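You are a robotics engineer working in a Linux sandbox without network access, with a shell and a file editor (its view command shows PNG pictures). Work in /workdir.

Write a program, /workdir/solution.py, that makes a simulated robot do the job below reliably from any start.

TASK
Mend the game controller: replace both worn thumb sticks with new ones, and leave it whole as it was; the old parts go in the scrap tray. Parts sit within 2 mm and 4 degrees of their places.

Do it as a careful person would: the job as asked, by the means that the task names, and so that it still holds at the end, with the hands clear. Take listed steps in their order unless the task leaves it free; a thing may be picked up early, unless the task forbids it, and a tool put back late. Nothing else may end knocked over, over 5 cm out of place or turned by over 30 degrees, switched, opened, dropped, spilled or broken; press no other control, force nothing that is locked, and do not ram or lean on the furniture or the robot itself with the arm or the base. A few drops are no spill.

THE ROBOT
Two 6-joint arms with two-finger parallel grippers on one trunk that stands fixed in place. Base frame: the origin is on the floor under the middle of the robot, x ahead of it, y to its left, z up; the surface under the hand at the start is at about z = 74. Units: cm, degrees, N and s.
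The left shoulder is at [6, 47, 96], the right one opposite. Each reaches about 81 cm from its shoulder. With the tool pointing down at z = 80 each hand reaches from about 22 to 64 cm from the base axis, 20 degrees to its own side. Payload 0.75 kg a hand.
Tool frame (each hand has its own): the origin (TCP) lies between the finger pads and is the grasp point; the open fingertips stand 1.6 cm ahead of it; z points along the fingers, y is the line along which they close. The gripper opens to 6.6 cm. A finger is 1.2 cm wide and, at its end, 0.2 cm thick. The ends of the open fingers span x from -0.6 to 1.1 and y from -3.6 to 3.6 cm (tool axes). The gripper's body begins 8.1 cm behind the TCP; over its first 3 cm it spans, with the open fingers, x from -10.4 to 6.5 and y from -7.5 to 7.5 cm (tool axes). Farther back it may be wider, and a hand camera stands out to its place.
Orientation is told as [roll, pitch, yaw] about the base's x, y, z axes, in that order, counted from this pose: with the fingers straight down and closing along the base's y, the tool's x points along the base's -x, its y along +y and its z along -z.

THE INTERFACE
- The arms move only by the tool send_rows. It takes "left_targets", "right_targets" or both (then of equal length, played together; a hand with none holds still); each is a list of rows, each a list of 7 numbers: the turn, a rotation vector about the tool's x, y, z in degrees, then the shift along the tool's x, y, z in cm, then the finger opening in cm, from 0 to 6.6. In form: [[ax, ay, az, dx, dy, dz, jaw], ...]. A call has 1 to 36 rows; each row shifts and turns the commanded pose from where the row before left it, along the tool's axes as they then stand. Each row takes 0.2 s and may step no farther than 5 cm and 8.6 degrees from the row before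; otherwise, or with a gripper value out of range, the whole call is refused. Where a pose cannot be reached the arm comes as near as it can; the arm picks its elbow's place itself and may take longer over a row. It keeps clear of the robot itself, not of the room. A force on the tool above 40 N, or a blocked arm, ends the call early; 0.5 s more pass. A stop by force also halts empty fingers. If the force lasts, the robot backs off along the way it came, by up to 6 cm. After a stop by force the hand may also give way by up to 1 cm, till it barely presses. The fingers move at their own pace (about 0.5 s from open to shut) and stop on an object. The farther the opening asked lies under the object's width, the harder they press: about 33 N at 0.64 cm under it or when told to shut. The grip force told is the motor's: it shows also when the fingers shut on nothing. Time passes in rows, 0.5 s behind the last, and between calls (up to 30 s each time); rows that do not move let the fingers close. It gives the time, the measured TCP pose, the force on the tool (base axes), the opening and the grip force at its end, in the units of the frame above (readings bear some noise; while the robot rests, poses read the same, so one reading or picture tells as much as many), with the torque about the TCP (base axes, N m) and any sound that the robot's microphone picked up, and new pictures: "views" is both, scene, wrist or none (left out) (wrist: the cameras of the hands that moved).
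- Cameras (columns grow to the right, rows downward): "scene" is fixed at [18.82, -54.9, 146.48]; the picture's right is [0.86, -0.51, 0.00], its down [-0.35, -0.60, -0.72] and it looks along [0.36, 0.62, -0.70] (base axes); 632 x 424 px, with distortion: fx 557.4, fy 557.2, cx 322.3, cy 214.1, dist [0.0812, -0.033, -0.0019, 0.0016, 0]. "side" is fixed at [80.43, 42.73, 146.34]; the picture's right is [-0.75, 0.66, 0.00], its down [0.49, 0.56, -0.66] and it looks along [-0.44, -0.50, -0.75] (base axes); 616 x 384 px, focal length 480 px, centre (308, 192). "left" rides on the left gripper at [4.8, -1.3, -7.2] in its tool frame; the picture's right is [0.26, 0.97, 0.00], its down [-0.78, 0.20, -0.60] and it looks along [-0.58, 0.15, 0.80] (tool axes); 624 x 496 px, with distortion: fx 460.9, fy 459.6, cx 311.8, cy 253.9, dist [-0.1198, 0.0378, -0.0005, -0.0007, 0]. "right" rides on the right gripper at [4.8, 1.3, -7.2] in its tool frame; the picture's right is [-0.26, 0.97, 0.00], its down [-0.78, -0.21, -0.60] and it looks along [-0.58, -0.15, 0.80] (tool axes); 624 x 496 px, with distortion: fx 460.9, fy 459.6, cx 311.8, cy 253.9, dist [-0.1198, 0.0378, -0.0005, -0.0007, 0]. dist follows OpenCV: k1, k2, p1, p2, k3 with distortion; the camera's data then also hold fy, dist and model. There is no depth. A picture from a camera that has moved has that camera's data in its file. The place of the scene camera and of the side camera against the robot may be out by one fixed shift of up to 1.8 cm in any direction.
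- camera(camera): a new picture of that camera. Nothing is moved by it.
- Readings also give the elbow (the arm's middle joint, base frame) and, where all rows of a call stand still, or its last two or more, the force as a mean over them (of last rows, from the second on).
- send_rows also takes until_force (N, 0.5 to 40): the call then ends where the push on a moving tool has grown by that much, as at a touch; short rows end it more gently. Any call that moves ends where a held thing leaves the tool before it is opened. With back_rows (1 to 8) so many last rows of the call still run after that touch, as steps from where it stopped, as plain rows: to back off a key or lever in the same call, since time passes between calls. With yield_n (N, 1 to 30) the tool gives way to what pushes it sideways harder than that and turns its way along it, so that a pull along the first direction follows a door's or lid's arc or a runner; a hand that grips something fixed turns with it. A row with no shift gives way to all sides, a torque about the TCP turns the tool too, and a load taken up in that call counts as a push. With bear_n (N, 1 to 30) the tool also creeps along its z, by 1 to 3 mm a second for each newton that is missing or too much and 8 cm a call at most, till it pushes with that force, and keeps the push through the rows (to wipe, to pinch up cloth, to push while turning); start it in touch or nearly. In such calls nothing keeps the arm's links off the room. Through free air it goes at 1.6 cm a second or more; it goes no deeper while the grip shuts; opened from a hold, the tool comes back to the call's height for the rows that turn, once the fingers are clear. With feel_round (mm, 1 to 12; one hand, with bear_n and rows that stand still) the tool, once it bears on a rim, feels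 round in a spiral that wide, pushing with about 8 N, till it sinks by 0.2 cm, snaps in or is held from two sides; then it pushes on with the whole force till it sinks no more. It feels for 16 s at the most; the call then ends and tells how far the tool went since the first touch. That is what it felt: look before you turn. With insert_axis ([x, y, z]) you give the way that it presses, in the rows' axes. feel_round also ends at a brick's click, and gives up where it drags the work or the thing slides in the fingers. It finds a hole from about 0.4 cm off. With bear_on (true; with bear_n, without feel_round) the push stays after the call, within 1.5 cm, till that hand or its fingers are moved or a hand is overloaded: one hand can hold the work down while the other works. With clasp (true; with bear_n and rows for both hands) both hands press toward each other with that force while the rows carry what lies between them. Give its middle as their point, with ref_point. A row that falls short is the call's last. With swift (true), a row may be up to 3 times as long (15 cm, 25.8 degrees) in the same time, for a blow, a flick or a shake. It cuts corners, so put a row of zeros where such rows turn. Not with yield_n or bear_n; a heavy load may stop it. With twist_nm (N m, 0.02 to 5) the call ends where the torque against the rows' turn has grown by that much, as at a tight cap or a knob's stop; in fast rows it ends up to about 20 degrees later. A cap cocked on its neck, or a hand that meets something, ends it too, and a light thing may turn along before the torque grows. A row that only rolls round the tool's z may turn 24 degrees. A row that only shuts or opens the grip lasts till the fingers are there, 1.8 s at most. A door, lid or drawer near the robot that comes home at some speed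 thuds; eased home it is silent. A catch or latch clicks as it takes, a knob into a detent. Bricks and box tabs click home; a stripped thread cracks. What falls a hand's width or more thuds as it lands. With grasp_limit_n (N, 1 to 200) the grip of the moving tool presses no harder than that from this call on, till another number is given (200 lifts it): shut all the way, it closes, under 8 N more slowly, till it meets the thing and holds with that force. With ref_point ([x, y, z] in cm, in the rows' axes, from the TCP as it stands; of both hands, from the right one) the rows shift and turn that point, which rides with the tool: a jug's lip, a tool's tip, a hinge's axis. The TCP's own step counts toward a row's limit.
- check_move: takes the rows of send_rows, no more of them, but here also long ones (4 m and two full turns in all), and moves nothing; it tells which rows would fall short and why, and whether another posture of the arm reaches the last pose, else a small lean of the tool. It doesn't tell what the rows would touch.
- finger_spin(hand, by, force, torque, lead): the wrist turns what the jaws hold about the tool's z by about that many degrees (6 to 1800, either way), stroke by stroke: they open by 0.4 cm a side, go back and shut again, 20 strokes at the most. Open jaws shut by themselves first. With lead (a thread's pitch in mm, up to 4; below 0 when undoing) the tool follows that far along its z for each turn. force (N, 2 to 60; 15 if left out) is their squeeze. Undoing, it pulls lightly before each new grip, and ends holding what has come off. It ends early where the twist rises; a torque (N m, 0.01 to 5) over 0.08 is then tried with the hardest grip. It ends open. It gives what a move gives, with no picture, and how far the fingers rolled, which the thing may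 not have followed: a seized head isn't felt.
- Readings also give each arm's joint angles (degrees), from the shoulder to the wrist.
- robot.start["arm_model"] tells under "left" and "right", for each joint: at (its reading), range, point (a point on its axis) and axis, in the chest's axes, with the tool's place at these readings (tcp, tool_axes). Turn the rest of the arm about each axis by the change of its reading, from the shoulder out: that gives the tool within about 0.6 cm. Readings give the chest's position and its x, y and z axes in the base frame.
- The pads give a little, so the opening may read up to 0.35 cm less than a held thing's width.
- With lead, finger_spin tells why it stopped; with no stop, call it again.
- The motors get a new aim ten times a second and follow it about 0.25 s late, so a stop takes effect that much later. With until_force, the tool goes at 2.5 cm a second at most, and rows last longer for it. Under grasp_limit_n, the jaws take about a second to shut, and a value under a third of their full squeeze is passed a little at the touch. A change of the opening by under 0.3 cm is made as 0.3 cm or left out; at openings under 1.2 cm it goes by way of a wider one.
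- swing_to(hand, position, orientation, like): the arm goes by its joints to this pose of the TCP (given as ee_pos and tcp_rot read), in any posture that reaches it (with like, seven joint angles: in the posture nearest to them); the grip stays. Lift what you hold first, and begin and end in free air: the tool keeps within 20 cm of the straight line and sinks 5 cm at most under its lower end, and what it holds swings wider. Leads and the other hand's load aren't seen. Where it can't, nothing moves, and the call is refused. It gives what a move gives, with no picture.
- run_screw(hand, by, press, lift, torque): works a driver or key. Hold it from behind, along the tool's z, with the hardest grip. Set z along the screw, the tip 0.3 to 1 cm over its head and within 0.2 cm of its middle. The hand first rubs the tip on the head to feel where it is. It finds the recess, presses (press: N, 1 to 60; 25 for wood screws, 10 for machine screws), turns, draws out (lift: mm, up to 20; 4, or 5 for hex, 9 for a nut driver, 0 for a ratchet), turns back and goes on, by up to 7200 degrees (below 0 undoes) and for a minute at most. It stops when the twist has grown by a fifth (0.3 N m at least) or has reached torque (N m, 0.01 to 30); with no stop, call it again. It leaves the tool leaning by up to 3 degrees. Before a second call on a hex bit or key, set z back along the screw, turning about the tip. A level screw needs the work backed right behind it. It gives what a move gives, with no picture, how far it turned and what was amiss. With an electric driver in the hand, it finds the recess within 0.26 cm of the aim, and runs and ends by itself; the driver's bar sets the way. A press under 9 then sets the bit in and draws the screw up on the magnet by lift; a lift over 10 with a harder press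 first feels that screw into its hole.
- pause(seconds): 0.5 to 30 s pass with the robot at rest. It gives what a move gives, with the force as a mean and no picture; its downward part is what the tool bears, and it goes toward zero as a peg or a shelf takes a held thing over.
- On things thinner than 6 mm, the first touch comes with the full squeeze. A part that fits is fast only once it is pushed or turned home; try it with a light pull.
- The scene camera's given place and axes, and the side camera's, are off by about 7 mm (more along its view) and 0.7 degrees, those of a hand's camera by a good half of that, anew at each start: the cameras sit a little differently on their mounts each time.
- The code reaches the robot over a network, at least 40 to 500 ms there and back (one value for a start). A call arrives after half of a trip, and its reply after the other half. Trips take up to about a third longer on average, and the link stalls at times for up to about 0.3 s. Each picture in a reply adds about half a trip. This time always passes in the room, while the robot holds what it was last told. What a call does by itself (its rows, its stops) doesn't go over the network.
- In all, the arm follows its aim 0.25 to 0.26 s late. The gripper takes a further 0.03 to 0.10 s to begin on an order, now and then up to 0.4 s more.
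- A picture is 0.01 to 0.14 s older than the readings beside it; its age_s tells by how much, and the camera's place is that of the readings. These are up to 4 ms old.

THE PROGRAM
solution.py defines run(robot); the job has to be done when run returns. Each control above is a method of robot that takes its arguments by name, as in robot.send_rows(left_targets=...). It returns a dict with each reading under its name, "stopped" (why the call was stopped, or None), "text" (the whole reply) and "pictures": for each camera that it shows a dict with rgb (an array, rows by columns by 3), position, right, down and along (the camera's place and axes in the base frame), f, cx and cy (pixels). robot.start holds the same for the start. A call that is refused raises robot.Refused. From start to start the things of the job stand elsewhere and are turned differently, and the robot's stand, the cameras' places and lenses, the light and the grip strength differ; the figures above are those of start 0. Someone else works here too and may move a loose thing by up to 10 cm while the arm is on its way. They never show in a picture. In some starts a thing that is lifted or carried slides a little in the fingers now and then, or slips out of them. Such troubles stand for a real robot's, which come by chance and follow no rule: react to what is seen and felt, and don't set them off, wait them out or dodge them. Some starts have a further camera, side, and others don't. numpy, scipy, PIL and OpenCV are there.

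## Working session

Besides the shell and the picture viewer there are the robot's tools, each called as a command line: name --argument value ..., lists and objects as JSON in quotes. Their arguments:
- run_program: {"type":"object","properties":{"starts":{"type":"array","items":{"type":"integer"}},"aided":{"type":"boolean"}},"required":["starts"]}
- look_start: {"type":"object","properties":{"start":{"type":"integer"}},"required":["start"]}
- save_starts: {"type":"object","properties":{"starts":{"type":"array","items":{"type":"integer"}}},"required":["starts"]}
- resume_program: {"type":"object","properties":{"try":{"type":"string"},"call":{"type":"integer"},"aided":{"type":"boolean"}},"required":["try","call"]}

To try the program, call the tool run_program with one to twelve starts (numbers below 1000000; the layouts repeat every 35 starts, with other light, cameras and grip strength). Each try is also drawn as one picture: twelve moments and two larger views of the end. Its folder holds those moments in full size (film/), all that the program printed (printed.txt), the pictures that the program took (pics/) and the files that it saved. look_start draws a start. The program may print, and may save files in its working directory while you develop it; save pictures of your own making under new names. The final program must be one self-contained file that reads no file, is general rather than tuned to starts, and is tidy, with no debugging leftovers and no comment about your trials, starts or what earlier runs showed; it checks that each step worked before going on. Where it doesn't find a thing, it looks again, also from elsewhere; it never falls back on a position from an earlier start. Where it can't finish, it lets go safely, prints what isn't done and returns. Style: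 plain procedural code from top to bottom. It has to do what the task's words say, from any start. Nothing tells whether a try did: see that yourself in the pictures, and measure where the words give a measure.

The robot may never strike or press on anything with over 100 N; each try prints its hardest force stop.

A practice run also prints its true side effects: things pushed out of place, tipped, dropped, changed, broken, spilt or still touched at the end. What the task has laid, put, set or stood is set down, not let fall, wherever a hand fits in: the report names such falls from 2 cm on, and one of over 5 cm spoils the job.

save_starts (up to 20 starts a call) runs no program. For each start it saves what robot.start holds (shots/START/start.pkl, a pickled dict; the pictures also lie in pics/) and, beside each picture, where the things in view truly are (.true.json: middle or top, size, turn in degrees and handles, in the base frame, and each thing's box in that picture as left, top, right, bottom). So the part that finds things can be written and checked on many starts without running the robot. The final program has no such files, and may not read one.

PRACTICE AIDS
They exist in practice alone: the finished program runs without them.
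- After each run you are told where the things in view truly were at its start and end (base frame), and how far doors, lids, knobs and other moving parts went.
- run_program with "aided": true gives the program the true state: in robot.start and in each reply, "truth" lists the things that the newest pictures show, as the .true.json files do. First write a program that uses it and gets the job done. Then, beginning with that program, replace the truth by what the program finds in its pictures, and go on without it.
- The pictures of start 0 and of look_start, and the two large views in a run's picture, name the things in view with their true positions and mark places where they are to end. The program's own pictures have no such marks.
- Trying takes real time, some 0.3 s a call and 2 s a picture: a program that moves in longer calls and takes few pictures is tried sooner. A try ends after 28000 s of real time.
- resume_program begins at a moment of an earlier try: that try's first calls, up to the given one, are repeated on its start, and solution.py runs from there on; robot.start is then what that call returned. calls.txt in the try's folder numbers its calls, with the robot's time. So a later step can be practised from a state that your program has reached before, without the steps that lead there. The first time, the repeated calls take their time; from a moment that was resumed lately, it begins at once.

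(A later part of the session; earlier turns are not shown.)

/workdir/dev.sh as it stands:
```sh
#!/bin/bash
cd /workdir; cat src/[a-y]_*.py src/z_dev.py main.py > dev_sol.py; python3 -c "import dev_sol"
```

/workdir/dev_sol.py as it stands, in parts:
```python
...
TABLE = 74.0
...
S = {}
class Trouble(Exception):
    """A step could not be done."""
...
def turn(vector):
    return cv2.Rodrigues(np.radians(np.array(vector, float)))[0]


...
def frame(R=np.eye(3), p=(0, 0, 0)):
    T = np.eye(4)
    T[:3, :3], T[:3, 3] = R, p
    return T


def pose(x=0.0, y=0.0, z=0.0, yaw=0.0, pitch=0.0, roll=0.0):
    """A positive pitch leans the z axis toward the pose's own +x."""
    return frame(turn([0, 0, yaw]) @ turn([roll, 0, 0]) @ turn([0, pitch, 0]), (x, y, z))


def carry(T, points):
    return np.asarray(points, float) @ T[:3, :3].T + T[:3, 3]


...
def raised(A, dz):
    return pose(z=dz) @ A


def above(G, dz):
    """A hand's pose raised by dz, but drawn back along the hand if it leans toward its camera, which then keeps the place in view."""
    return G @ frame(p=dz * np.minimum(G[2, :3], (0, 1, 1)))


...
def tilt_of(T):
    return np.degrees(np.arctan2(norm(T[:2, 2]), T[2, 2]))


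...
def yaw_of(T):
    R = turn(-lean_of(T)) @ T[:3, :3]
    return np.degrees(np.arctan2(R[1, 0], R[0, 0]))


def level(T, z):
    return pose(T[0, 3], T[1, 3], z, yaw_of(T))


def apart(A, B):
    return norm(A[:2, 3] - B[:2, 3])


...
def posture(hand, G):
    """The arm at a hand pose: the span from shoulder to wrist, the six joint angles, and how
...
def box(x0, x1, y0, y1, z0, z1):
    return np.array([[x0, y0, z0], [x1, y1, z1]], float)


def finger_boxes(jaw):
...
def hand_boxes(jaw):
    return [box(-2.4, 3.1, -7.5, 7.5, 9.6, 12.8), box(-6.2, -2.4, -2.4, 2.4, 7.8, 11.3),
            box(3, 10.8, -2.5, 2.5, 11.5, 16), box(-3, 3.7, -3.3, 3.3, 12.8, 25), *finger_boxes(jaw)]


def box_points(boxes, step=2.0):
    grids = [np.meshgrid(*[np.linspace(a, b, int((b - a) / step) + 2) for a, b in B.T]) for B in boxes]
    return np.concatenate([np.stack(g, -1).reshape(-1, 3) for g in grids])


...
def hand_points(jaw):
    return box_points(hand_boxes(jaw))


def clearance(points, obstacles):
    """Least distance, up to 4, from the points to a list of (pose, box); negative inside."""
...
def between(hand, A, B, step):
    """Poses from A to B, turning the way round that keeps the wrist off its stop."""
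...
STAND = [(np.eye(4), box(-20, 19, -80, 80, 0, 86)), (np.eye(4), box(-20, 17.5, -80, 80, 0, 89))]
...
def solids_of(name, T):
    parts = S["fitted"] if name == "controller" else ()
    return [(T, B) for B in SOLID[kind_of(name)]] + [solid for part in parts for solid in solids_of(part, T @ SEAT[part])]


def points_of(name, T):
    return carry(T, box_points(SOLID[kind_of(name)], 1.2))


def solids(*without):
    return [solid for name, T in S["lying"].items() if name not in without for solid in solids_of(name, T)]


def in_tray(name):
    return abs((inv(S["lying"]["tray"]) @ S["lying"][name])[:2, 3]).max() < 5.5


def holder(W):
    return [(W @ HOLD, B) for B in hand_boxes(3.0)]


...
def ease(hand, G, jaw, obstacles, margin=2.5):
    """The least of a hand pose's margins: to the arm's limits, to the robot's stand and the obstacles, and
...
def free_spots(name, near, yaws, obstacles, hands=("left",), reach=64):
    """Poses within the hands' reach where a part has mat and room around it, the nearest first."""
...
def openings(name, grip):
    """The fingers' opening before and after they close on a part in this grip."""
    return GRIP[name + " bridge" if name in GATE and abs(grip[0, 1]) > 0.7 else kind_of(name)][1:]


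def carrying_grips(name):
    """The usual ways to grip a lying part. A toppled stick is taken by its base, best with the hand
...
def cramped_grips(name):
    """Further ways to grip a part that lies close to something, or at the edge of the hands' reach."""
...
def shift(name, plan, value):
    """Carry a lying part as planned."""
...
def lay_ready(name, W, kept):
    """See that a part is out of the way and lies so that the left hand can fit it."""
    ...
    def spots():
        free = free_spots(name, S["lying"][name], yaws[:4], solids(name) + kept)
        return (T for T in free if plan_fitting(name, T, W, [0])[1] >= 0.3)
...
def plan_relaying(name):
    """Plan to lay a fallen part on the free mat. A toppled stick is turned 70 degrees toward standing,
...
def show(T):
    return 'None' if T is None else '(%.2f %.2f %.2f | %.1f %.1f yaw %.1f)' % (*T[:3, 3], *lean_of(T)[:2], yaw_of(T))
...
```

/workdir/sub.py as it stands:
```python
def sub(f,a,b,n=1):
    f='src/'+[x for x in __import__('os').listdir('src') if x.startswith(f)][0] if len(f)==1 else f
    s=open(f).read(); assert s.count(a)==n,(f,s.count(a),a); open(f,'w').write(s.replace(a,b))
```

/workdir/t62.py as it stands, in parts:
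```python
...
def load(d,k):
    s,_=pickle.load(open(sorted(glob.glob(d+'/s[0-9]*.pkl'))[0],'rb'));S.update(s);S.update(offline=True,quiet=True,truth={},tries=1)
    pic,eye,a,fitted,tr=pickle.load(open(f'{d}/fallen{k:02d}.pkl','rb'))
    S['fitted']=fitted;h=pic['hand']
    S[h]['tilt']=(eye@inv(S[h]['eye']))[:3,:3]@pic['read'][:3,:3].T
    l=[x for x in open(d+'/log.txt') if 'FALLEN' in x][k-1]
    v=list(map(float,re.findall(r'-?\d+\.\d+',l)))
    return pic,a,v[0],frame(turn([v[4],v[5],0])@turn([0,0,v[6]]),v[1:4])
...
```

```bash
cd /workdir; cp final_v4.py solution.py; sed -n '/=====/,$p' runs/072_start266/log.txt | cut -c1-330 | head -90; ls runs/072_start266
```

```text
===== 5 put the new 1 on
SHIFT new 1 left (0.00 0.00 1.10 | -22.0 38.1 yaw 30.0) (61.10 1.00 74.00 | -0.0 0.0 yaw 93.0) -> (54.50 19.00 74.00 | -0.0 0.0 yaw 53.0) 0.5
  t=386.7 l (61.00 1.02 79.83 | -37.0 -23.5 yaw 122.6) F [-7.8, 5.7, 2.7] jaw 4.38 lag [ 0.4  -0.3   0.39]
      miss [-0.1   0.02 -0.27] sag [ 0.08 -0.09 -0.72 -0.24 -0.02 -0.36]
  see#3 l new 148/157 (61.46 1.45 74.56 | -1.7 1.2 yaw 92.2) hand in it (-0.57 0.60 5.25 | -23.0 36.4 yaw 29.6)
  see#4 l new 111/151 (61.56 1.55 74.54 | 0.4 -0.7 yaw -178.0) hand in it (0.51 0.48 5.30 | 38.0 21.6 yaw -59.1)
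  t=389.6 l (61.36 1.39 77.69 | -38.5 -22.2 yaw 122.6) F [-11.1, 6.6, 3.4] jaw 4.38 lag [ 0.61 -0.03  0.43]
      miss [-0.13 -0.1  -0.17] sag [ 0.08 -0.09 -0.72 -0.24 -0.02 -0.36]
  see#5 l new 127/133 (61.58 1.52 74.66 | -2.7 1.5 yaw 92.1) hand in it (-0.27 0.31 3.01 | -21.9 36.9 yaw 29.4)
  see#6 l new 84/141 (61.67 1.61 74.66 | -0.8 -0.5 yaw -177.9) hand in it (0.30 0.25 3.02 | 38.4 20.3 yaw -59.5)
  t=392.3 l (61.49 0.97 76.71 | -40.5 -22.3 yaw 122.9) F [-9.6, 4.5, 9.5] jaw 4.38 lag [ 0.66  0.53 -0.61]
      miss [-0.11 -0.6   0.95] sag [ 0.08 -0.09 -0.72 -0.24 -0.02 -0.36]
  t=394.8 l (61.86 1.12 76.88 | -40.7 -23.2 yaw 123.5) F [-1.1, -1.6, 9.1] jaw 4.38 lag [ 0.35  0.64 -1.03]
      miss [ 0.26 -0.46  1.12] sag [ 0.08 -0.09 -0.72 -0.24 -0.02 -0.36]
TROUBLE the left hand does not get to its part
   TRUTH game controller [40.5, 2.3, 75.1] -99.0 0 [74.0, 76.1]
   TRUTH new thumb stick [53.1, 13.0, 75.3] -101.0 0 [74.0, 76.5]
   TRUTH new thumb stick [61.1, 1.0, 75.3] 90.0 0 [74.0, 76.5]
   TRUTH controller faceplate [45.1, 18.7, 74.6] -100.0 0 [74.0, 75.3]
   TRUTH worn thumb stick [58.9, 15.3, 75.3] -84.0 0 [74.0, 76.5]
   TRUTH worn thumb stick [51.3, 2.2, 75.3] -84.0 0 [74.0, 76.5]
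   TRUTH scrap None -90.0 None None
   TRUTH scrap tray [58.8, -22.0, 75.4] -90.0 0 [74.0, 76.8]
   TRUTH controller leaflet [83.7, -6.4, 87.3] -95.0 0 [74.0, 100.5]
   TRUTH cloth tray [51.8, -45.0, 75.1] -90.0 0 [74.0, 76.2]
   TRUTH phone back shell [61.0, 41.0, 75.5] -90.0 0 [75.1, 75.9]
   TRUTH large parts rest [51.8, 41.0, 74.9] -90.0 0 [74.0, 75.8]
   TRUTH flat battery [51.8, 41.0, 75.4] -90.0 0 [75.1, 75.6]
   TRUTH phone frame [42.6, 41.0, 75.4] -90.0 0 [75.1, 75.7]
  t=396.4 l (61.88 1.13 76.86 | -40.5 -23.3 yaw 123.3) F [-3.6, 0.3, 9.6] jaw 5.88 lag [ 0.33  0.63 -1.01]
  t=397.8 l (61.64 1.24 76.72 | -40.1 -22.6 yaw 122.9) F [9.1, -7.0, -5.5] jaw 5.88 lag [ 0.58 -0.16  2.05]
      miss [-0.22  0.13 -0.96] sag [ 0.08 -0.1  -0.71 -0.25 -0.02 -0.35]
  t=400.3 l (61.80 1.20 81.31 | -40.4 -23.1 yaw 123.7) F [9.7, -6.7, -4.5] jaw 5.88 lag [ 0.37 -0.08  1.16]
      miss [-0.06  0.08 -0.07] sag [ 0.08 -0.04 -0.81 -0.37 -0.06 -0.18]
TROUBLE there is no way to move the new 1
   TRUTH game controller [40.5, 2.3, 75.1] -99.0 0 [74.0, 76.1]
   TRUTH new thumb stick [53.1, 13.1, 75.3] -102.0 0 [74.0, 76.5]
   TRUTH new thumb stick [61.1, 1.0, 75.3] 90.0 0 [74.0, 76.5]
   TRUTH controller faceplate [45.1, 18.7, 74.6] -100.0 0 [74.0, 75.3]
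   TRUTH worn thumb stick [58.9, 15.3, 75.3] -84.0 0 [74.0, 76.5]
   TRUTH worn thumb stick [51.3, 2.2, 75.3] -84.0 0 [74.0, 76.5]
   TRUTH scrap None -90.0 None None
   TRUTH controller leaflet [83.7, -6.4, 87.3] -95.0 0 [74.0, 100.5]
   TRUTH scrap tray [58.8, -22.0, 75.4] -90.0 0 [74.0, 76.8]
   TRUTH cloth tray [51.8, -45.0, 75.1] -90.0 0 [74.0, 76.2]
   TRUTH phone back shell [61.0, 41.0, 75.5] -90.0 0 [75.1, 75.9]
   TRUTH large parts rest [51.8, 41.0, 74.9] -90.0 0 [74.0, 75.8]
   TRUTH flat battery [51.8, 41.0, 75.4] -90.0 0 [75.1, 75.6]
   TRUTH phone frame [42.6, 41.0, 75.4] -90.0 0 [75.1, 75.7]
  t=409.7 l (61.74 1.22 81.49 | -40.4 -22.9 yaw 123.9) F [9.2, -6.0, -3.3] jaw 6.57 lag [ 0.43 -0.1   0.98]
  t=411.0 l (61.86 1.21 82.22 | -40.3 -23.0 yaw 124.0) F [-0.2, 1.4, -4.7] jaw 6.57 lag [ 0.62 -0.3   1.8 ]
      miss [0.06 0.01 0.11] sag [ 0.08 -0.05 -0.67 -0.55 -0.23  0.12]
  t=413.2 l (61.94 1.24 85.89 | -40.4 -23.2 yaw 123.7) F [0.7, -0.6, -4.4] jaw 6.57 lag [ 0.44 -0.32  1.78]
      miss [0.13 0.04 0.07] sag [ 0.08 -0.05 -0.61 -0.58 -0.23  0.11]
TROUBLE there is no way to move the new 1
   TRUTH game controller [40.5, 2.3, 75.1] -99.0 0 [74.0, 76.1]
   TRUTH new thumb stick [53.1, 13.1, 75.3] -102.0 0 [74.0, 76.5]
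   TRUTH new thumb stick [61.1, 1.0, 75.3] 90.0 0 [74.0, 76.5]
   TRUTH controller faceplate [45.1, 18.7, 74.6] -100.0 0 [74.0, 75.3]
   TRUTH worn thumb stick [58.9, 15.3, 75.3] -84.0 0 [74.0, 76.5]
   TRUTH worn thumb stick [51.3, 2.2, 75.3] -84.0 0 [74.0, 76.5]
   TRUTH scrap None -90.0 None None
   TRUTH controller leaflet [83.7, -6.4, 87.3] -95.0 0 [74.0, 100.5]
   TRUTH scrap tray [58.8, -22.0, 75.4] -90.0 0 [74.0, 76.8]
   TRUTH cloth tray [51.8, -45.0, 75.1] -90.0 0 [74.0, 76.2]
   TRUTH phone back shell [61.0, 41.0, 75.5] -90.0 0 [75.1, 75.9]
   TRUTH flat battery [51.8, 41.0, 75.4] -90.0 0 [75.1, 75.6]
   TRUTH large parts rest [51.8, 41.0, 74.9] -90.0 0 [74.0, 75.8]
   TRUTH phone frame [42.6, 41.0, 75.4] -90.0 0 [75.1, 75.7]
TROUBLE there is no way to move the new 1
   TRUTH game controller [40.5, 2.3, 75.1] -99.0 0 [74.0, 76.1]
   TRUTH new thumb stick [53.1, 13.1, 75.3] -102.0 0 [74.0, 76.5]
   TRUTH new thumb stick [61.1, 1.0, 75.3] 90.0 0 [74.0, 76.5]
   TRUTH controller faceplate [45.1, 18.7, 74.6] -100.0 0 [74.0, 75.3]
   TRUTH worn thumb stick [58.9, 15.3, 75.3] -84.0 0 [74.0, 76.5]
   TRUTH worn thumb stick [51.3, 2.2, 75.3] -84.0 0 [74.0, 76.5]
   TRUTH scrap None -90.0 None None
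   TRUTH controller leaflet [83.7, -6.4, 87.3] -95.0 0 [74.0, 100.5]
   TRUTH scrap tray [58.8, -22.0, 75.4] -90.0 0 [74.0, 76.8]
   TRUTH cloth tray [51.8, -45.0, 75.1] -90.0 0 [74.0, 76.2]
   TRUTH phone back shell [61.0, 41.0, 75.5] -90.0 0 [75.1, 75.9]
   TRUTH flat battery [51.8, 41.0, 75.4] -90.0 0 [75.1, 75.6]
   TRUTH large parts rest [51.8, 41.0, 74.9] -90.0 0 [74.0, 75.8]
   TRUTH phone frame [42.6, 41.0, 75.4] -90.0 0 [75.1, 75.7]
TROUBLE there is no way to move the new 1
   TRUTH game controller [40.5, 2.3, 75.1] -99.0 0 [74.0, 76.1]
   TRUTH new thumb stick [53.1, 13.1, 75.3] -102.0 0 [74.0, 76.5]
   TRUTH new thumb stick [61.1, 1.0, 75.3] 90.0 0 [74.0, 76.5]
   TRUTH controller faceplate [45.1, 18.7, 74.6] -100.0 0 [74.0, 75.3]
   TRUTH worn thumb stick [58.9, 15.3, 75.3] -84.0 0 [74.0, 76.5]
calls.txt
film
film.png
log.txt
pics
printed.txt
s5.pkl
see001_tray.jpg
see002_tray.jpg
see003_new.jpg
see004_new.jpg
see005_new.jpg
see006_new.jpg
solution.py
```

```bash
cd /workdir && python3 - <<'E'
from sub import sub
sub('f','''def depth(mask):''','''def obstacles_for(hand, *without):
    return solids(*without) + (holder(S["lying"]["controller"]) if S["holding"] and hand == "left" else [])


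def depth(mask):''')
sub('f','''def plan_shift(name, spots, grips=()):
    """A hand, a grip and one of the spots to carry a lying part to, and their ease."""
    T, around = S["lying"][name], solids(name)
    obstacles = {"left": around + (holder(S["lying"]["controller"]) if S["holding"] else []), "right": around}
    takes, best = [], -99
    for group in [grips] if grips else [carrying_grips(name), cramped_grips(name)]:
        if best < -1:
            takes += [(hand, grip, min(ease(hand, above(T @ grip, dz), openings(name, grip)[0], obstacles[hand]) for dz in (0, 5)))
                      for hand in HANDS for grip in group]
            best = max(value for *_, value in takes)
    if best < -2:
''','''def ways_to_take(name, grips=(), without=()):
    """Hands and grips for a lying part, each with its ease, and the best ease."""
    T, obstacles = S["lying"][name], {hand: obstacles_for(hand, name, *without) for hand in HANDS}
    takes, best = [], -99
    for group in [grips] if grips else [carrying_grips(name), cramped_grips(name)]:
        if best < -1:
            takes += [(hand, grip, min(ease(hand, above(T @ grip, dz), openings(name, grip)[0], obstacles[hand]) for dz in (0, 5)))
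                      for hand in HANDS for grip in group]
            best = max(value for *_, value in takes)
    return takes, best


def plan_shift(name, spots, grips=()):
    """A hand, a grip and one of the spots to carry a lying part to, and their ease."""
    T, obstacles = S["lying"][name], {hand: obstacles_for(hand, name) for hand in HANDS}
    takes, best = ways_to_take(name, grips)
    if best < -2:
''')
sub('g','''    obstacles = solids() + (holder(S["lying"]["controller"]) if S["holding"] and hand == "left" else [])
''','''    obstacles = obstacles_for(hand)
''')
sub('g','''def plan_in_stages(name, spots, yaws):
    """Plan to carry a stick to one of the spots. If it lies badly for that, first carry it to the middle
    of the mat, where both hands can get at it."""
    plan = plan_shift(name, spots())
''','''def make_room(name):
    """If other loose parts keep the hands from this one, lay them out of the way."""
    _, best = ways_to_take(name)
    for other in sorted(S["lying"].keys() - {name, "tray", "controller"}):
        if best > -1 or in_tray(other):
            continue
        takes, better = ways_to_take(name, without=[other])
        if better > max(best + 0.3, -2):
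            G = S["lying"][name] @ max(takes, key=lambda take: take[2])[1]
            plan = plan_relaying(other, [(G, B) for B in hand_boxes(4.4)])
            if plan[1] > -1:
                shift(other, *plan)
                best = better


def plan_in_stages(name, spots, yaws):
    """Plan to carry a part to one of the spots. If it lies badly for that, first carry it to the middle
    of the mat, where both hands can get at it."""
    make_room(name)
    plan = plan_shift(name, spots())
''')
sub('g','''def plan_relaying(name):
    """Plan to lay a fallen part on the free mat. A toppled stick is turned 70 degrees toward standing,
    which from its side is enough; if that cannot be reached, it is first laid where it can."""
    T, W = S["lying"][name], S["lying"]["controller"]
    obstacles = solids(name) + holder(W)
''','''def plan_relaying(name, kept=()):
    """Plan to lay a part on the free mat. A toppled stick is turned 70 degrees toward standing,
    which from its side is enough; if that cannot be reached, it is first laid where it can."""
    T, W = S["lying"][name], S["lying"]["controller"]
    obstacles = [*solids(name), *holder(W), *kept]
''')
E
./dev.sh; cmp solution.py final_v4.py; cat > t71.py <<'E'
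import pickle,time,dev_sol as P
from dev_sol import *
s,_=pickle.load(open('runs/072_start266/s5.pkl','rb'));S.update(s)
print(S['left']['tilt'].round(3),S['right']['tilt'].round(3))
def fake(name,plan,v):
    print('  SHIFT',name,v,plan and (plan[0],show(plan[1]),show(plan[2])))
    if v<-2: raise Trouble('no way')
    S['lying'][name]=plan[2]
P.shift=fake
L0=dict(S['lying']);W=L0['controller']
for T in (L0['new 1'],frame(turn([-2.7,1.5,0]))[:,:]@pose(yaw=92)+np.pad([[61.58],[1.52],[74.66]],((0,1),(3,0))),pose(61.6,1.5,74,92),pose(62.3,1.0,74,92),pose(59,1,74,92)):
    S['lying']=dict(L0);S['lying']['new 1']=T;S['lying']['new 2']=pose(52.6,13.1,74,79)
    print(show(T),ways_to_take('new 1')[1]);t=time.time()
    try: lay_ready('new 1',W,holder(W))
    except Trouble as e: print(e)
    print('  ',time.time()-t,ways_to_take('new 1')[1])
E
python3 t71.py
```

```text
[[1. 0. 0.]
 [0. 1. 0.]
 [0. 0. 1.]] [[ 1.   -0.   -0.01]
 [-0.    1.   -0.01]
 [ 0.01  0.01  1.  ]]
(61.10 1.00 74.00 | -0.0 0.0 yaw 93.0) -1.275083110345291
  SHIFT new 1 0.5 ('left', '(0.00 0.00 1.10 | -22.0 38.1 yaw 30.0)', '(54.50 19.00 74.00 | -0.0 0.0 yaw 53.0)')
   1.7553815841674805 2.3821736751401392
(61.58 1.52 74.66 | -2.7 1.5 yaw 92.0) -0.23729897122946308
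  SHIFT new 1 -5.1837386964149355 ('left', '(0.00 0.00 1.10 | -38.1 22.0 yaw 60.0)', '(35.00 -9.50 74.00 | -0.0 0.0 yaw 53.0)')
no way
   7.094495534896851 -0.23729897122946308
(61.60 1.50 74.00 | -0.0 0.0 yaw 92.0) -1.5461061094641195
  SHIFT new 1 0.5 ('left', '(0.00 0.00 1.10 | -22.0 38.1 yaw 30.0)', '(54.50 19.00 74.00 | -0.0 0.0 yaw 53.0)')
   1.6424541473388672 2.3821736751401392
(62.30 1.00 74.00 | -0.0 0.0 yaw 92.0) -1.8156420847979973
  SHIFT new 1 0.4241536922637019 ('left', '(0.00 0.00 1.10 | -31.1 31.1 yaw 45.0)', '(54.50 19.00 74.00 | -0.0 0.0 yaw 53.0)')
   2.2521188259124756 2.3821736751401392
(59.00 1.00 74.00 | -0.0 0.0 yaw 92.0) -0.818353234175826
  SHIFT new 1 0.13095437452652536 ('left', '(0.00 0.00 1.10 | -17.5 30.3 yaw 30.0)', '(54.50 19.00 74.00 | -0.0 0.0 yaw 53.0)')
   4.482451438903809 2.3821736751401392
```

```bash
cd /workdir && cat > t72.py <<'E'
from dev_sol import *
import dev_sol as P
G=frame(turn([-40.7,-23.2,0])@turn([0,0,123.5]),(61.86,1.12,76.88))
seen=frame(turn([-2.7,1.5,0])@turn([0,0,92.1]),(61.58,1.52,74.66))
true=pose(61.1,1.0,74,90)
for lab,H in (('via seen stick',true@inv(seen)@G),('shift only',frame(p=true[:3,3]-seen[:3,3])@G)):
    print(lab,show(H),tilt_of(H))
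    for k,B in enumerate(hand_boxes(4.4)[:4]):
        p=carry(H,box_points([B],0.25))
        print('  box',k,'low',(p[:,2].min()-74).round(2),p[p[:,2].argmin()].round(1),[round(clearance(p,solids_of('new 2',T)),2) for T in (pose(52.6,13.1,74,-103),pose(53.1,13.1,74,-103),pose(58.9,15.3,74,-84),pose(51.3,2.2,74,-84))])
    print('  coarse',clearance(carry(H,hand_points(4.4)),solids_of('new 2',pose(52.6,13.1,74,-103))))
E
python3 t72.py; ls runs/072_start266/film runs/072_start266/pics | head -60
```

```text
via seen stick (61.30 0.49 76.21 | -39.2 -22.8 yaw 120.3) 45.30422390937222
  box 0 low 6.74 [63.3 12.  80.7] [4.0, 4.0, 4.0, 4.0]
  box 1 low 9.39 [61.4  5.  83.4] [4.0, 4.0, 4.0, 4.0]
  box 2 low 2.61 [55.5 15.4 76.6] [np.float64(0.23), np.float64(0.23), np.float64(2.35), 4.0]
  box 3 low 8.57 [58.3 12.3 82.6] [4.0, 4.0, 4.0, 4.0]
  coarse 0.2275575648650663
shift only (61.38 0.60 76.22 | -40.7 -23.2 yaw 123.5) 46.84794552592462
  box 0 low 6.17 [63.  12.4 80.2] [4.0, 4.0, 4.0, 4.0]
  box 1 low 9.19 [61.5  5.5 83.2] [4.0, 4.0, 4.0, 4.0]
  box 2 low 2.1 [55.1 15.3 76.1] [np.float64(-0.14), np.float64(-0.14), np.float64(2.54), 4.0]
  box 3 low 8.12 [58.1 12.5 82.1] [4.0, 4.0, 4.0, 4.0]
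  coarse -0.12584599963302834
runs/072_start266/film:
00_0s.png
01_22s.png
02_47s.png
03_71s.png
04_99s.png
05_125s.png
06_159s.png
07_200s.png
08_249s.png
09_313s.png
10_390s.png
11_472s.png

runs/072_start266/pics:
266_left.json
266_left.png
267_right.json
267_right.png
269_right.json
269_right.png
271_right.json
271_right.png
273_right.json
273_right.png
276_left.json
276_left.png
278_left.json
278_left.png
281_left.json
281_left.png
283_left.json
283_left.png
285_left.json
285_left.png
287_left.json
287_left.png
289_left.json
289_left.png
291_left.json
291_left.png
294_left.json
294_left.png
297_left.json
297_left.png
301_left.json
301_left.png
306_left.json
306_left.png
307_left.json
307_left.png
308_left.json
308_left.png
310_left.json
310_left.png
311_left.json
311_left.png
312_left.json
312_left.png
313_left.json
```

```bash
cd /workdir && python3 - <<'E'
from sub import sub
sub('f','''    room = clearance(points, STAND + obstacles) - 0.5
''','''    middles = np.array([T[:3, :3] @ (B[0] + B[1]) / 2 + T[:3, 3] for T, B in obstacles])
    room = min(clearance(points, STAND + obstacles), clearance(middles, [(G, B) for B in BODY])) - 0.5
''')
sub('a','''def hand_boxes(jaw):
    return [box(-2.4, 3.1, -7.5, 7.5, 9.6, 12.8), box(-6.2, -2.4, -2.4, 2.4, 7.8, 11.3),
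            box(3, 10.8, -2.5, 2.5, 11.5, 16), box(-3, 3.7, -3.3, 3.3, 12.8, 25), *finger_boxes(jaw)]
''','''BODY = [box(-2.4, 3.1, -7.5, 7.5, 9.6, 12.8), box(-6.2, -2.4, -2.4, 2.4, 7.8, 11.3),
        box(3, 10.8, -2.5, 2.5, 11.5, 16), box(-3, 3.7, -3.3, 3.3, 12.8, 25)]


def hand_boxes(jaw):
    return BODY + finger_boxes(jaw)
''')
sub('g','''    make_room(name)
    plan = plan_shift(name, spots())
''','''    S["lying"][name] = level(S["lying"][name], S["lying"][name][2, 3])
    make_room(name)
    plan = plan_shift(name, spots())
''')
E
grep -n "ease(" src/*.py | grep -v "def " | cut -c1-170; ./dev.sh; python3 t71.py
```

```text
src/f_plan.py:136:        end = min(end, ease(hand, B @ grip, min(jaw, width + 1.5), obstacles))
src/f_plan.py:137:    least = end if end < -2 else min(end, ease(hand, A @ grip, jaw, obstacles))
src/f_plan.py:142:    least = min(least, 27 - len(way), *(ease(hand, G, jaw, obstacles) for G in [start, *way[::-2]]))
src/f_plan.py:152:            takes += [(hand, grip, min(ease(hand, above(T @ grip, dz), openings(name, grip)[0], obstacles[hand]) for dz in (0, 5)))
src/f_plan.py:167:                  lambda o: carrying_ease(o[0], name, o[1], T, o[2], obstacles[o[0]], allowance))
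src/f_plan.py:178:        spot, value = choose(spots, lambda T: carrying_ease("left", name, fitting_grip(name), W @ SEAT[name], T, obstacles))
src/f_plan.py:189:    return choose(options, lambda o: carrying_ease("left", name, o[0], T, W @ o[1], obstacles))
src/f_plan.py:195:    return min(ease("right", W @ HOLD, 5.5, obstacles, 3), (20 - abs(wrap(yaw_of(W) + 100))) / 10,
src/f_plan.py:196:               *(ease("left", W @ SEAT[name] @ fitting_grip(name), 6.6, obstacles, 4.5) for name in WORN))
src/f_plan.py:203:    return W if work_ease(W) >= -0.5 else choose(spots, work_ease)[0]
src/g_act.py:118:    direct, round_about = (min(ease(hand, T, jaw, obstacles, 0.7) for ends in zip(route, route[1:])
src/g_act.py:295:    release(hand)
src/g_act.py:357:    say("WORK", show(start), "->", show(W), work_ease(W))  #DEV
src/g_act.py:380:    handy = (spot for spot in lying if any(ease(hand, spot @ G, 4.4, obstacles) > 0.5 for hand in HANDS for G in grips))
src/g_act.py:409:            shift("controller", *plan_shift("controller", (T for T in spots if work_ease(T) > -0.5)))
src/h_job.py:186:    release("left", 4.8)
src/h_job.py:226:    release("left", 4.8)
src/h_job.py:267:        return min(seen.sum(), 120) - 2 * apart(T, spot) + 50 * min(0, ease(hand, G, 2.0, solids(S[hand]["load"])))
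src/h_job.py:308:            release(hand)
src/h_job.py:313:            release(hand)
src/h_job.py:327:            release(hand)
[[1. 0. 0.]
 [0. 1. 0.]
 [0. 0. 1.]] [[ 1.   -0.   -0.01]
 [-0.    1.   -0.01]
 [ 0.01  0.01  1.  ]]
(61.10 1.00 74.00 | -0.0 0.0 yaw 93.0) -1.275083110345291
  SHIFT new 1 0.5 ('left', '(0.00 0.00 1.10 | -22.0 38.1 yaw 30.0)', '(54.50 19.00 74.00 | -0.0 0.0 yaw 53.0)')
   0.996889591217041 2.3821736751401392
(61.58 1.52 74.66 | -2.7 1.5 yaw 92.0) -0.23729897122946308
  SHIFT new 1 -5.1837386964149355 ('left', '(0.00 0.00 1.10 | -38.1 22.0 yaw 60.0)', '(35.00 -9.50 74.00 | -0.0 0.0 yaw 53.0)')
no way
   6.647662878036499 -0.44293424939668835
(61.60 1.50 74.00 | -0.0 0.0 yaw 92.0) -1.5461061094641195
  SHIFT new 1 0.5 ('left', '(0.00 0.00 1.10 | -22.0 38.1 yaw 30.0)', '(54.50 19.00 74.00 | -0.0 0.0 yaw 53.0)')
   1.4010093212127686 2.3821736751401392
(62.30 1.00 74.00 | -0.0 0.0 yaw 92.0) -1.8156420847979973
  SHIFT new 1 0.3792920584194919 ('left', '(0.00 0.00 1.10 | -31.1 31.1 yaw 45.0)', '(54.50 19.00 74.00 | -0.0 0.0 yaw 53.0)')
   2.1502926349639893 2.3821736751401392
(59.00 1.00 74.00 | -0.0 0.0 yaw 92.0) -0.818353234175826
  SHIFT new 1 0.13095437452652536 ('left', '(0.00 0.00 1.10 | -17.5 30.3 yaw 30.0)', '(54.50 19.00 74.00 | -0.0 0.0 yaw 53.0)')
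   3.5639259815216064 2.3821736751401392
```

```bash
cd /workdir && python3 - <<'E'
from sub import sub
sub('f','''    middles = np.array([T[:3, :3] @ (B[0] + B[1]) / 2 + T[:3, 3] for T, B in obstacles])
    room = min(clearance(points, STAND + obstacles), clearance(middles, [(G, B) for B in BODY])) - 0.5
''','''    middles = np.array([T[:3, :3] @ (B[0] + B[1]) / 2 + T[:3, 3] for T, B in STAND + obstacles])
    room = min(clearance(points, STAND + obstacles), clearance(middles, [(G, B) for B in BODY])) - 0.5
''')
E
./dev.sh; cat > t73.py <<'E'
import pickle,time,dev_sol as P
from dev_sol import *
s,_=pickle.load(open('runs/072_start266/s5.pkl','rb'));S.update(s)
S['lying']['new 2']=pose(52.6,13.1,74,79)
for T in (pose(61.1,1,74,93),pose(61.58,1.52,74.66,92)):
  S['lying']['new 1']=T
  takes,best=ways_to_take('new 1')
  for h,g,v in sorted(takes,key=lambda t:-t[2])[:5]:
    G=T@g;sp,an,_=posture(h,G)
    print(h,show(g),round(v,2),round(sp,1),an.round(0),[round(ease(h,above(G,dz),4.4,obstacles_for(h,'new 1')),2) for dz in (0,2,5)],'dense',round(clearance(carry(G,box_points(BODY,0.3)),solids_of('new 2',S['lying']['new 2'])),2),'mid',round(clearance(carry(S['lying']['new 2'],[(0,0,2.245)]),[(G,B) for B in BODY]),2))
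E
python3 t73.py
```

```text
left (0.00 0.00 1.10 | -22.0 38.1 yaw 30.0) -1.28 57.7 [ -35.  -12.   36.  -33.   28. -135.] [np.float64(-1.28), np.float64(-0.29), np.float64(0.7)] dense -0.12 mid 0.41
left (0.00 0.00 1.10 | -38.1 22.0 yaw 60.0) -1.72 57.3 [-43. -13.  38.  28.  25. 143.] [np.float64(-1.72), np.float64(0.13), np.float64(0.83)] dense 3.62 mid 4.0
right (0.00 0.00 1.10 | -31.1 -31.1 yaw 135.0) -2.22 58.3 [ 39. -10.  32.  14.  25. 161.] [np.float64(-2.22), np.float64(-1.22), np.float64(-1.1)] dense 4.0 mid 4.0
right (0.00 0.00 1.10 | -38.1 -22.0 yaw 120.0) -2.3 58.3 [  43.  -10.   32.  -16.   26. -158.] [np.float64(-2.3), np.float64(-1.3), np.float64(-0.75)] dense 4.0 mid 4.0
left (0.00 0.00 1.10 | -31.1 31.1 yaw 45.0) -2.35 56.8 [ -39.  -14.   41.   -6.   20. -173.] [np.float64(-2.23), np.float64(-2.28), np.float64(-2.35)] dense 0.16 mid 1.04
left (0.00 0.00 1.10 | -38.1 22.0 yaw 60.0) -0.44 57.2 [-42. -14.  39.  25.  24. 147.] [np.float64(-0.44), np.float64(0.47), np.float64(0.52)] dense 2.92 mid 3.97
left (0.00 0.00 1.10 | -22.0 38.1 yaw 30.0) -1.18 57.8 [ -34.  -12.   35.  -33.   30. -133.] [np.float64(-1.18), np.float64(-0.21), np.float64(0.5)] dense 0.18 mid 1.02
left (0.00 0.00 1.10 | -31.1 31.1 yaw 45.0) -1.83 56.8 [ -38.  -15.   41.   -9.   21. -168.] [np.float64(-1.62), np.float64(-1.71), np.float64(-1.83)] dense 0.28 mid 1.1
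left (0.00 0.00 1.10 | -24.7 24.7 yaw 45.0) -2.4 59.3 [ -39.   -9.   24.   -4.   40. -173.] [np.float64(-2.4), np.float64(-2.3), np.float64(-2.34)] dense 2.6 mid 2.91
left (0.00 0.00 1.10 | -42.5 11.4 yaw 75.0) -2.45 58.8 [-46.  -9.  28.  38.  38. 124.] [np.float64(-2.45), np.float64(-1.47), np.float64(-0.45)] dense 4.0 mid 4.0
```

```bash
cd /workdir && python3 - <<'E'
from sub import sub
sub('f','clearance(middles, [(G, B) for B in BODY])) - 0.5','clearance(middles, [(G, B) for B in BODY]) - 0.9) - 0.5')
E
./dev.sh; python3 t71.py; cat > t74.py <<'E'
import pickle,time,dev_sol as P
from dev_sol import *
s,_=pickle.load(open('runs/072_start266/s5.pkl','rb'));S.update(s)
S['lying']['new 2']=pose(52.6,13.1,74,79)
A=S['lying']['new 1']=pose(61.58,1.52,74.66,92)
g=pose(0,0,1.1,60,44);ob=obstacles_for('left','new 1')
for dy in (-60,-39,-9,20,50,81):
  B=pose(48,-5,74.66,92+dy)
  way=between('left',raised(A@g,5),raised(B@g,5),3)
  print(dy,len(way),round(ease('left',B@g,3.2,ob),1),[round(ease('left',G,4.4,ob),1) for G in way[::-2]][::-1],[posture('left',G)[1][3:].round(0).tolist() for G in way[::-3]][::-1])
E
python3 t74.py
```

```text
[[1. 0. 0.]
 [0. 1. 0.]
 [0. 0. 1.]] [[ 1.   -0.   -0.01]
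 [-0.    1.   -0.01]
 [ 0.01  0.01  1.  ]]
(61.10 1.00 74.00 | -0.0 0.0 yaw 93.0) -1.71961078825076
  SHIFT new 2 1.20824173939139 ('left', '(0.00 0.00 0.95 | -20.0 0.0 yaw 90.0)', '(56.00 10.00 74.00 | -0.0 0.0 yaw 79.0)')
  SHIFT new 1 0.5 ('left', '(0.00 0.00 1.10 | -22.0 38.1 yaw 30.0)', '(51.50 13.00 74.00 | -0.0 0.0 yaw 53.0)')
   1.5897297859191895 1.4981029981874696
(61.58 1.52 74.66 | -2.7 1.5 yaw 92.0) -0.23729897122946308
  SHIFT new 1 -5.1837386964149355 ('left', '(0.00 0.00 1.10 | -38.1 22.0 yaw 60.0)', '(35.00 -9.50 74.00 | -0.0 0.0 yaw 53.0)')
no way
   7.891223430633545 -0.44293424939668835
(61.60 1.50 74.00 | -0.0 0.0 yaw 92.0) -1.71961078825076
  SHIFT new 1 0.21961078825076008 ('left', '(0.00 0.00 1.10 | -38.1 22.0 yaw 60.0)', '(32.00 22.00 74.00 | -0.0 0.0 yaw -97.0)')
   7.594590663909912 2.0436545237760004
(62.30 1.00 74.00 | -0.0 0.0 yaw 92.0) -1.8156420847979973
  SHIFT new 1 0.27009730293731016 ('left', '(0.00 0.00 1.10 | -38.1 22.0 yaw 60.0)', '(32.00 22.00 74.00 | -0.0 0.0 yaw -97.0)')
   6.967210531234741 2.0436545237760004
(59.00 1.00 74.00 | -0.0 0.0 yaw 92.0) -0.818353234175826
  SHIFT new 1 0.13095437452652536 ('left', '(0.00 0.00 1.10 | -17.5 30.3 yaw 30.0)', '(54.50 19.00 74.00 | -0.0 0.0 yaw 53.0)')
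   4.0057737827301025 2.3821736751401392
-60 51 -1.3 [np.float64(0.8), np.float64(-0.6), np.float64(-6.1), np.float64(-6.1), np.float64(-8.0), np.float64(-11.0), np.float64(-14.0), np.float64(-16.8), np.float64(-19.4), np.float64(-21.7), np.float64(-23.5), np.float64(-24.8), np.float64(-25.7), np.float64(-25.9), np.float64(-25.6), np.float64(-24.8), np.float64(-23.4), np.float64(-21.5), np.float64(-19.1), np.float64(-16.3), np.float64(-13.3), np.float64(-10.0), np.float64(-6.6), np.float64(-6.1), np.float64(-0.1), 2.6] [[37.0, 44.0, 123.0], [39.0, 69.0, 114.0], [43.0, 82.0, 98.0], [44.0, 95.0, 85.0], [41.0, 107.0, 72.0], [36.0, 117.0, 58.0], [28.0, 125.0, 43.0], [17.0, 131.0, 25.0], [3.0, 134.0, 4.0], [-11.0, 133.0, -16.0], [-24.0, 128.0, -35.0], [-33.0, 121.0, -52.0], [-39.0, 111.0, -66.0], [-43.0, 100.0, -79.0], [-44.0, 88.0, -92.0], [-44.0, 67.0, -100.0], [-47.0, 43.0, -104.0]]
-39 54 -1.6 [np.float64(0.2), np.float64(-2.1), np.float64(-6.1), np.float64(-6.7), np.float64(-9.7), np.float64(-12.7), np.float64(-15.7), np.float64(-18.4), np.float64(-20.9), np.float64(-22.9), np.float64(-24.5), np.float64(-25.5), np.float64(-26.0), np.float64(-26.0), np.float64(-25.3), np.float64(-24.1), np.float64(-22.4), np.float64(-20.2), np.float64(-17.5), np.float64(-14.5), np.float64(-11.3), np.float64(-7.9), np.float64(-6.1), np.float64(-1.5), np.float64(1.7), np.float64(1.5), np.float64(0.0)] [[37.0, 44.0, 123.0], [40.0, 69.0, 114.0], [43.0, 82.0, 98.0], [44.0, 95.0, 85.0], [41.0, 107.0, 72.0], [36.0, 117.0, 58.0], [28.0, 126.0, 42.0], [16.0, 132.0, 23.0], [2.0, 134.0, 3.0], [-12.0, 133.0, -18.0], [-25.0, 128.0, -37.0], [-34.0, 120.0, -53.0], [-40.0, 110.0, -68.0], [-43.0, 99.0, -81.0], [-44.0, 86.0, -94.0], [-44.0, 64.0, -100.0], [-47.0, 41.0, -106.0], [-40.0, 22.0, -127.0]]
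-9 6 -0.7 [np.float64(0.3), np.float64(-0.0), np.float64(-0.2)] [[29.0, 23.0, 141.0], [38.0, 21.0, 131.0]]
20 6 -0.1 [np.float64(1.3), np.float64(2.2), np.float64(1.4)] [[42.0, 36.0, 118.0], [47.0, 50.0, 101.0]]
50 9 -7.9 [np.float64(1.2), np.float64(0.7), np.float64(-0.9), np.float64(-6.1), np.float64(-6.1)] [[41.0, 42.0, 116.0], [43.0, 67.0, 104.0], [44.0, 87.0, 93.0]]
81 14 -14.1 [np.float64(0.7), np.float64(-0.7), np.float64(-6.1), np.float64(-6.1), np.float64(-8.2), np.float64(-11.2), np.float64(-14.0)] [[36.0, 37.0, 127.0], [41.0, 59.0, 110.0], [43.0, 81.0, 100.0], [44.0, 95.0, 85.0], [41.0, 108.0, 71.0]]
```

```bash
cd /workdir && python3 - <<'E'
from sub import sub
sub('g','''        middle = free_spots(name, pose(40, 0, TABLE), yaws, solids(name), HANDS)
        shift(name, *plan_shift(name, (T for T in middle if apart(T, S["lying"][name]) > 3)))
''','''        for turns in (yaws, yaw_of(start) + np.array([0, 25, -25])):
            middle = free_spots(name, pose(40, 0, TABLE), turns, solids(name), HANDS)
            plan = plan_shift(name, (T for T in middle if apart(T, start) > 3))
            if plan[1] >= -2:
                break
        shift(name, *plan)
''')
sub('g','''    S["lying"][name] = level(S["lying"][name], S["lying"][name][2, 3])
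    make_room(name)
''','''    start = S["lying"][name] = level(S["lying"][name], S["lying"][name][2, 3])
    make_room(name)
''')
sub('g','''        points = points_of(name, G @ held)
        lifts =''','''        points = np.r_[points_of(name, G @ held), carry(G, box_points(BODY[:3]))]
        lifts =''')
E
./dev.sh; python3 t71.py; ls runs/*/s[0-9]*.pkl | wc -l; ls runs/*/s[0-9]*.pkl | sed 's/_start.*//' | sort | uniq -c
```

```text
[[1. 0. 0.]
 [0. 1. 0.]
 [0. 0. 1.]] [[ 1.   -0.   -0.01]
 [-0.    1.   -0.01]
 [ 0.01  0.01  1.  ]]
(61.10 1.00 74.00 | -0.0 0.0 yaw 93.0) -1.71961078825076
  SHIFT new 2 1.20824173939139 ('left', '(0.00 0.00 0.95 | -20.0 0.0 yaw 90.0)', '(56.00 10.00 74.00 | -0.0 0.0 yaw 79.0)')
  SHIFT new 1 0.5 ('left', '(0.00 0.00 1.10 | -22.0 38.1 yaw 30.0)', '(51.50 13.00 74.00 | -0.0 0.0 yaw 53.0)')
   1.2650930881500244 1.4981029981874696
(61.58 1.52 74.66 | -2.7 1.5 yaw 92.0) -0.23729897122946308
  SHIFT new 1 -1.9820333135569506 ('left', '(0.00 0.00 1.10 | -38.1 22.0 yaw 60.0)', '(33.50 -9.50 74.00 | -0.0 0.0 yaw 67.0)')
  SHIFT new 1 1.0250921609042138 ('left', '(0.00 0.00 1.10 | -0.0 35.0 yaw 0.0)', '(32.00 11.50 74.00 | -0.0 0.0 yaw 83.0)')
   8.158822059631348 1.2272875669481944
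(61.60 1.50 74.00 | -0.0 0.0 yaw 92.0) -1.71961078825076
  SHIFT new 1 0.21961078825076008 ('left', '(0.00 0.00 1.10 | -38.1 22.0 yaw 60.0)', '(32.00 22.00 74.00 | -0.0 0.0 yaw -97.0)')
   6.913607597351074 2.0436545237760004
(62.30 1.00 74.00 | -0.0 0.0 yaw 92.0) -1.8156420847979973
  SHIFT new 1 0.27009730293731016 ('left', '(0.00 0.00 1.10 | -38.1 22.0 yaw 60.0)', '(32.00 22.00 74.00 | -0.0 0.0 yaw -97.0)')
   7.688839435577393 2.0436545237760004
(59.00 1.00 74.00 | -0.0 0.0 yaw 92.0) -0.818353234175826
  SHIFT new 1 0.13095437452652536 ('left', '(0.00 0.00 1.10 | -17.5 30.3 yaw 30.0)', '(54.50 19.00 74.00 | -0.0 0.0 yaw 53.0)')
   4.821927309036255 2.3821736751401392
604
     13 runs/027
     11 runs/028
     26 runs/029
     52 runs/031
     69 runs/032
     48 runs/033
      2 runs/034
     68 runs/035
     24 runs/037
     62 runs/048
     65 runs/049
      7 runs/050
    139 runs/051
      3 runs/057
      3 runs/058
      3 runs/060
      4 runs/061
      1 runs/068
      2 runs/069
      1 runs/070
      1 runs/072
```

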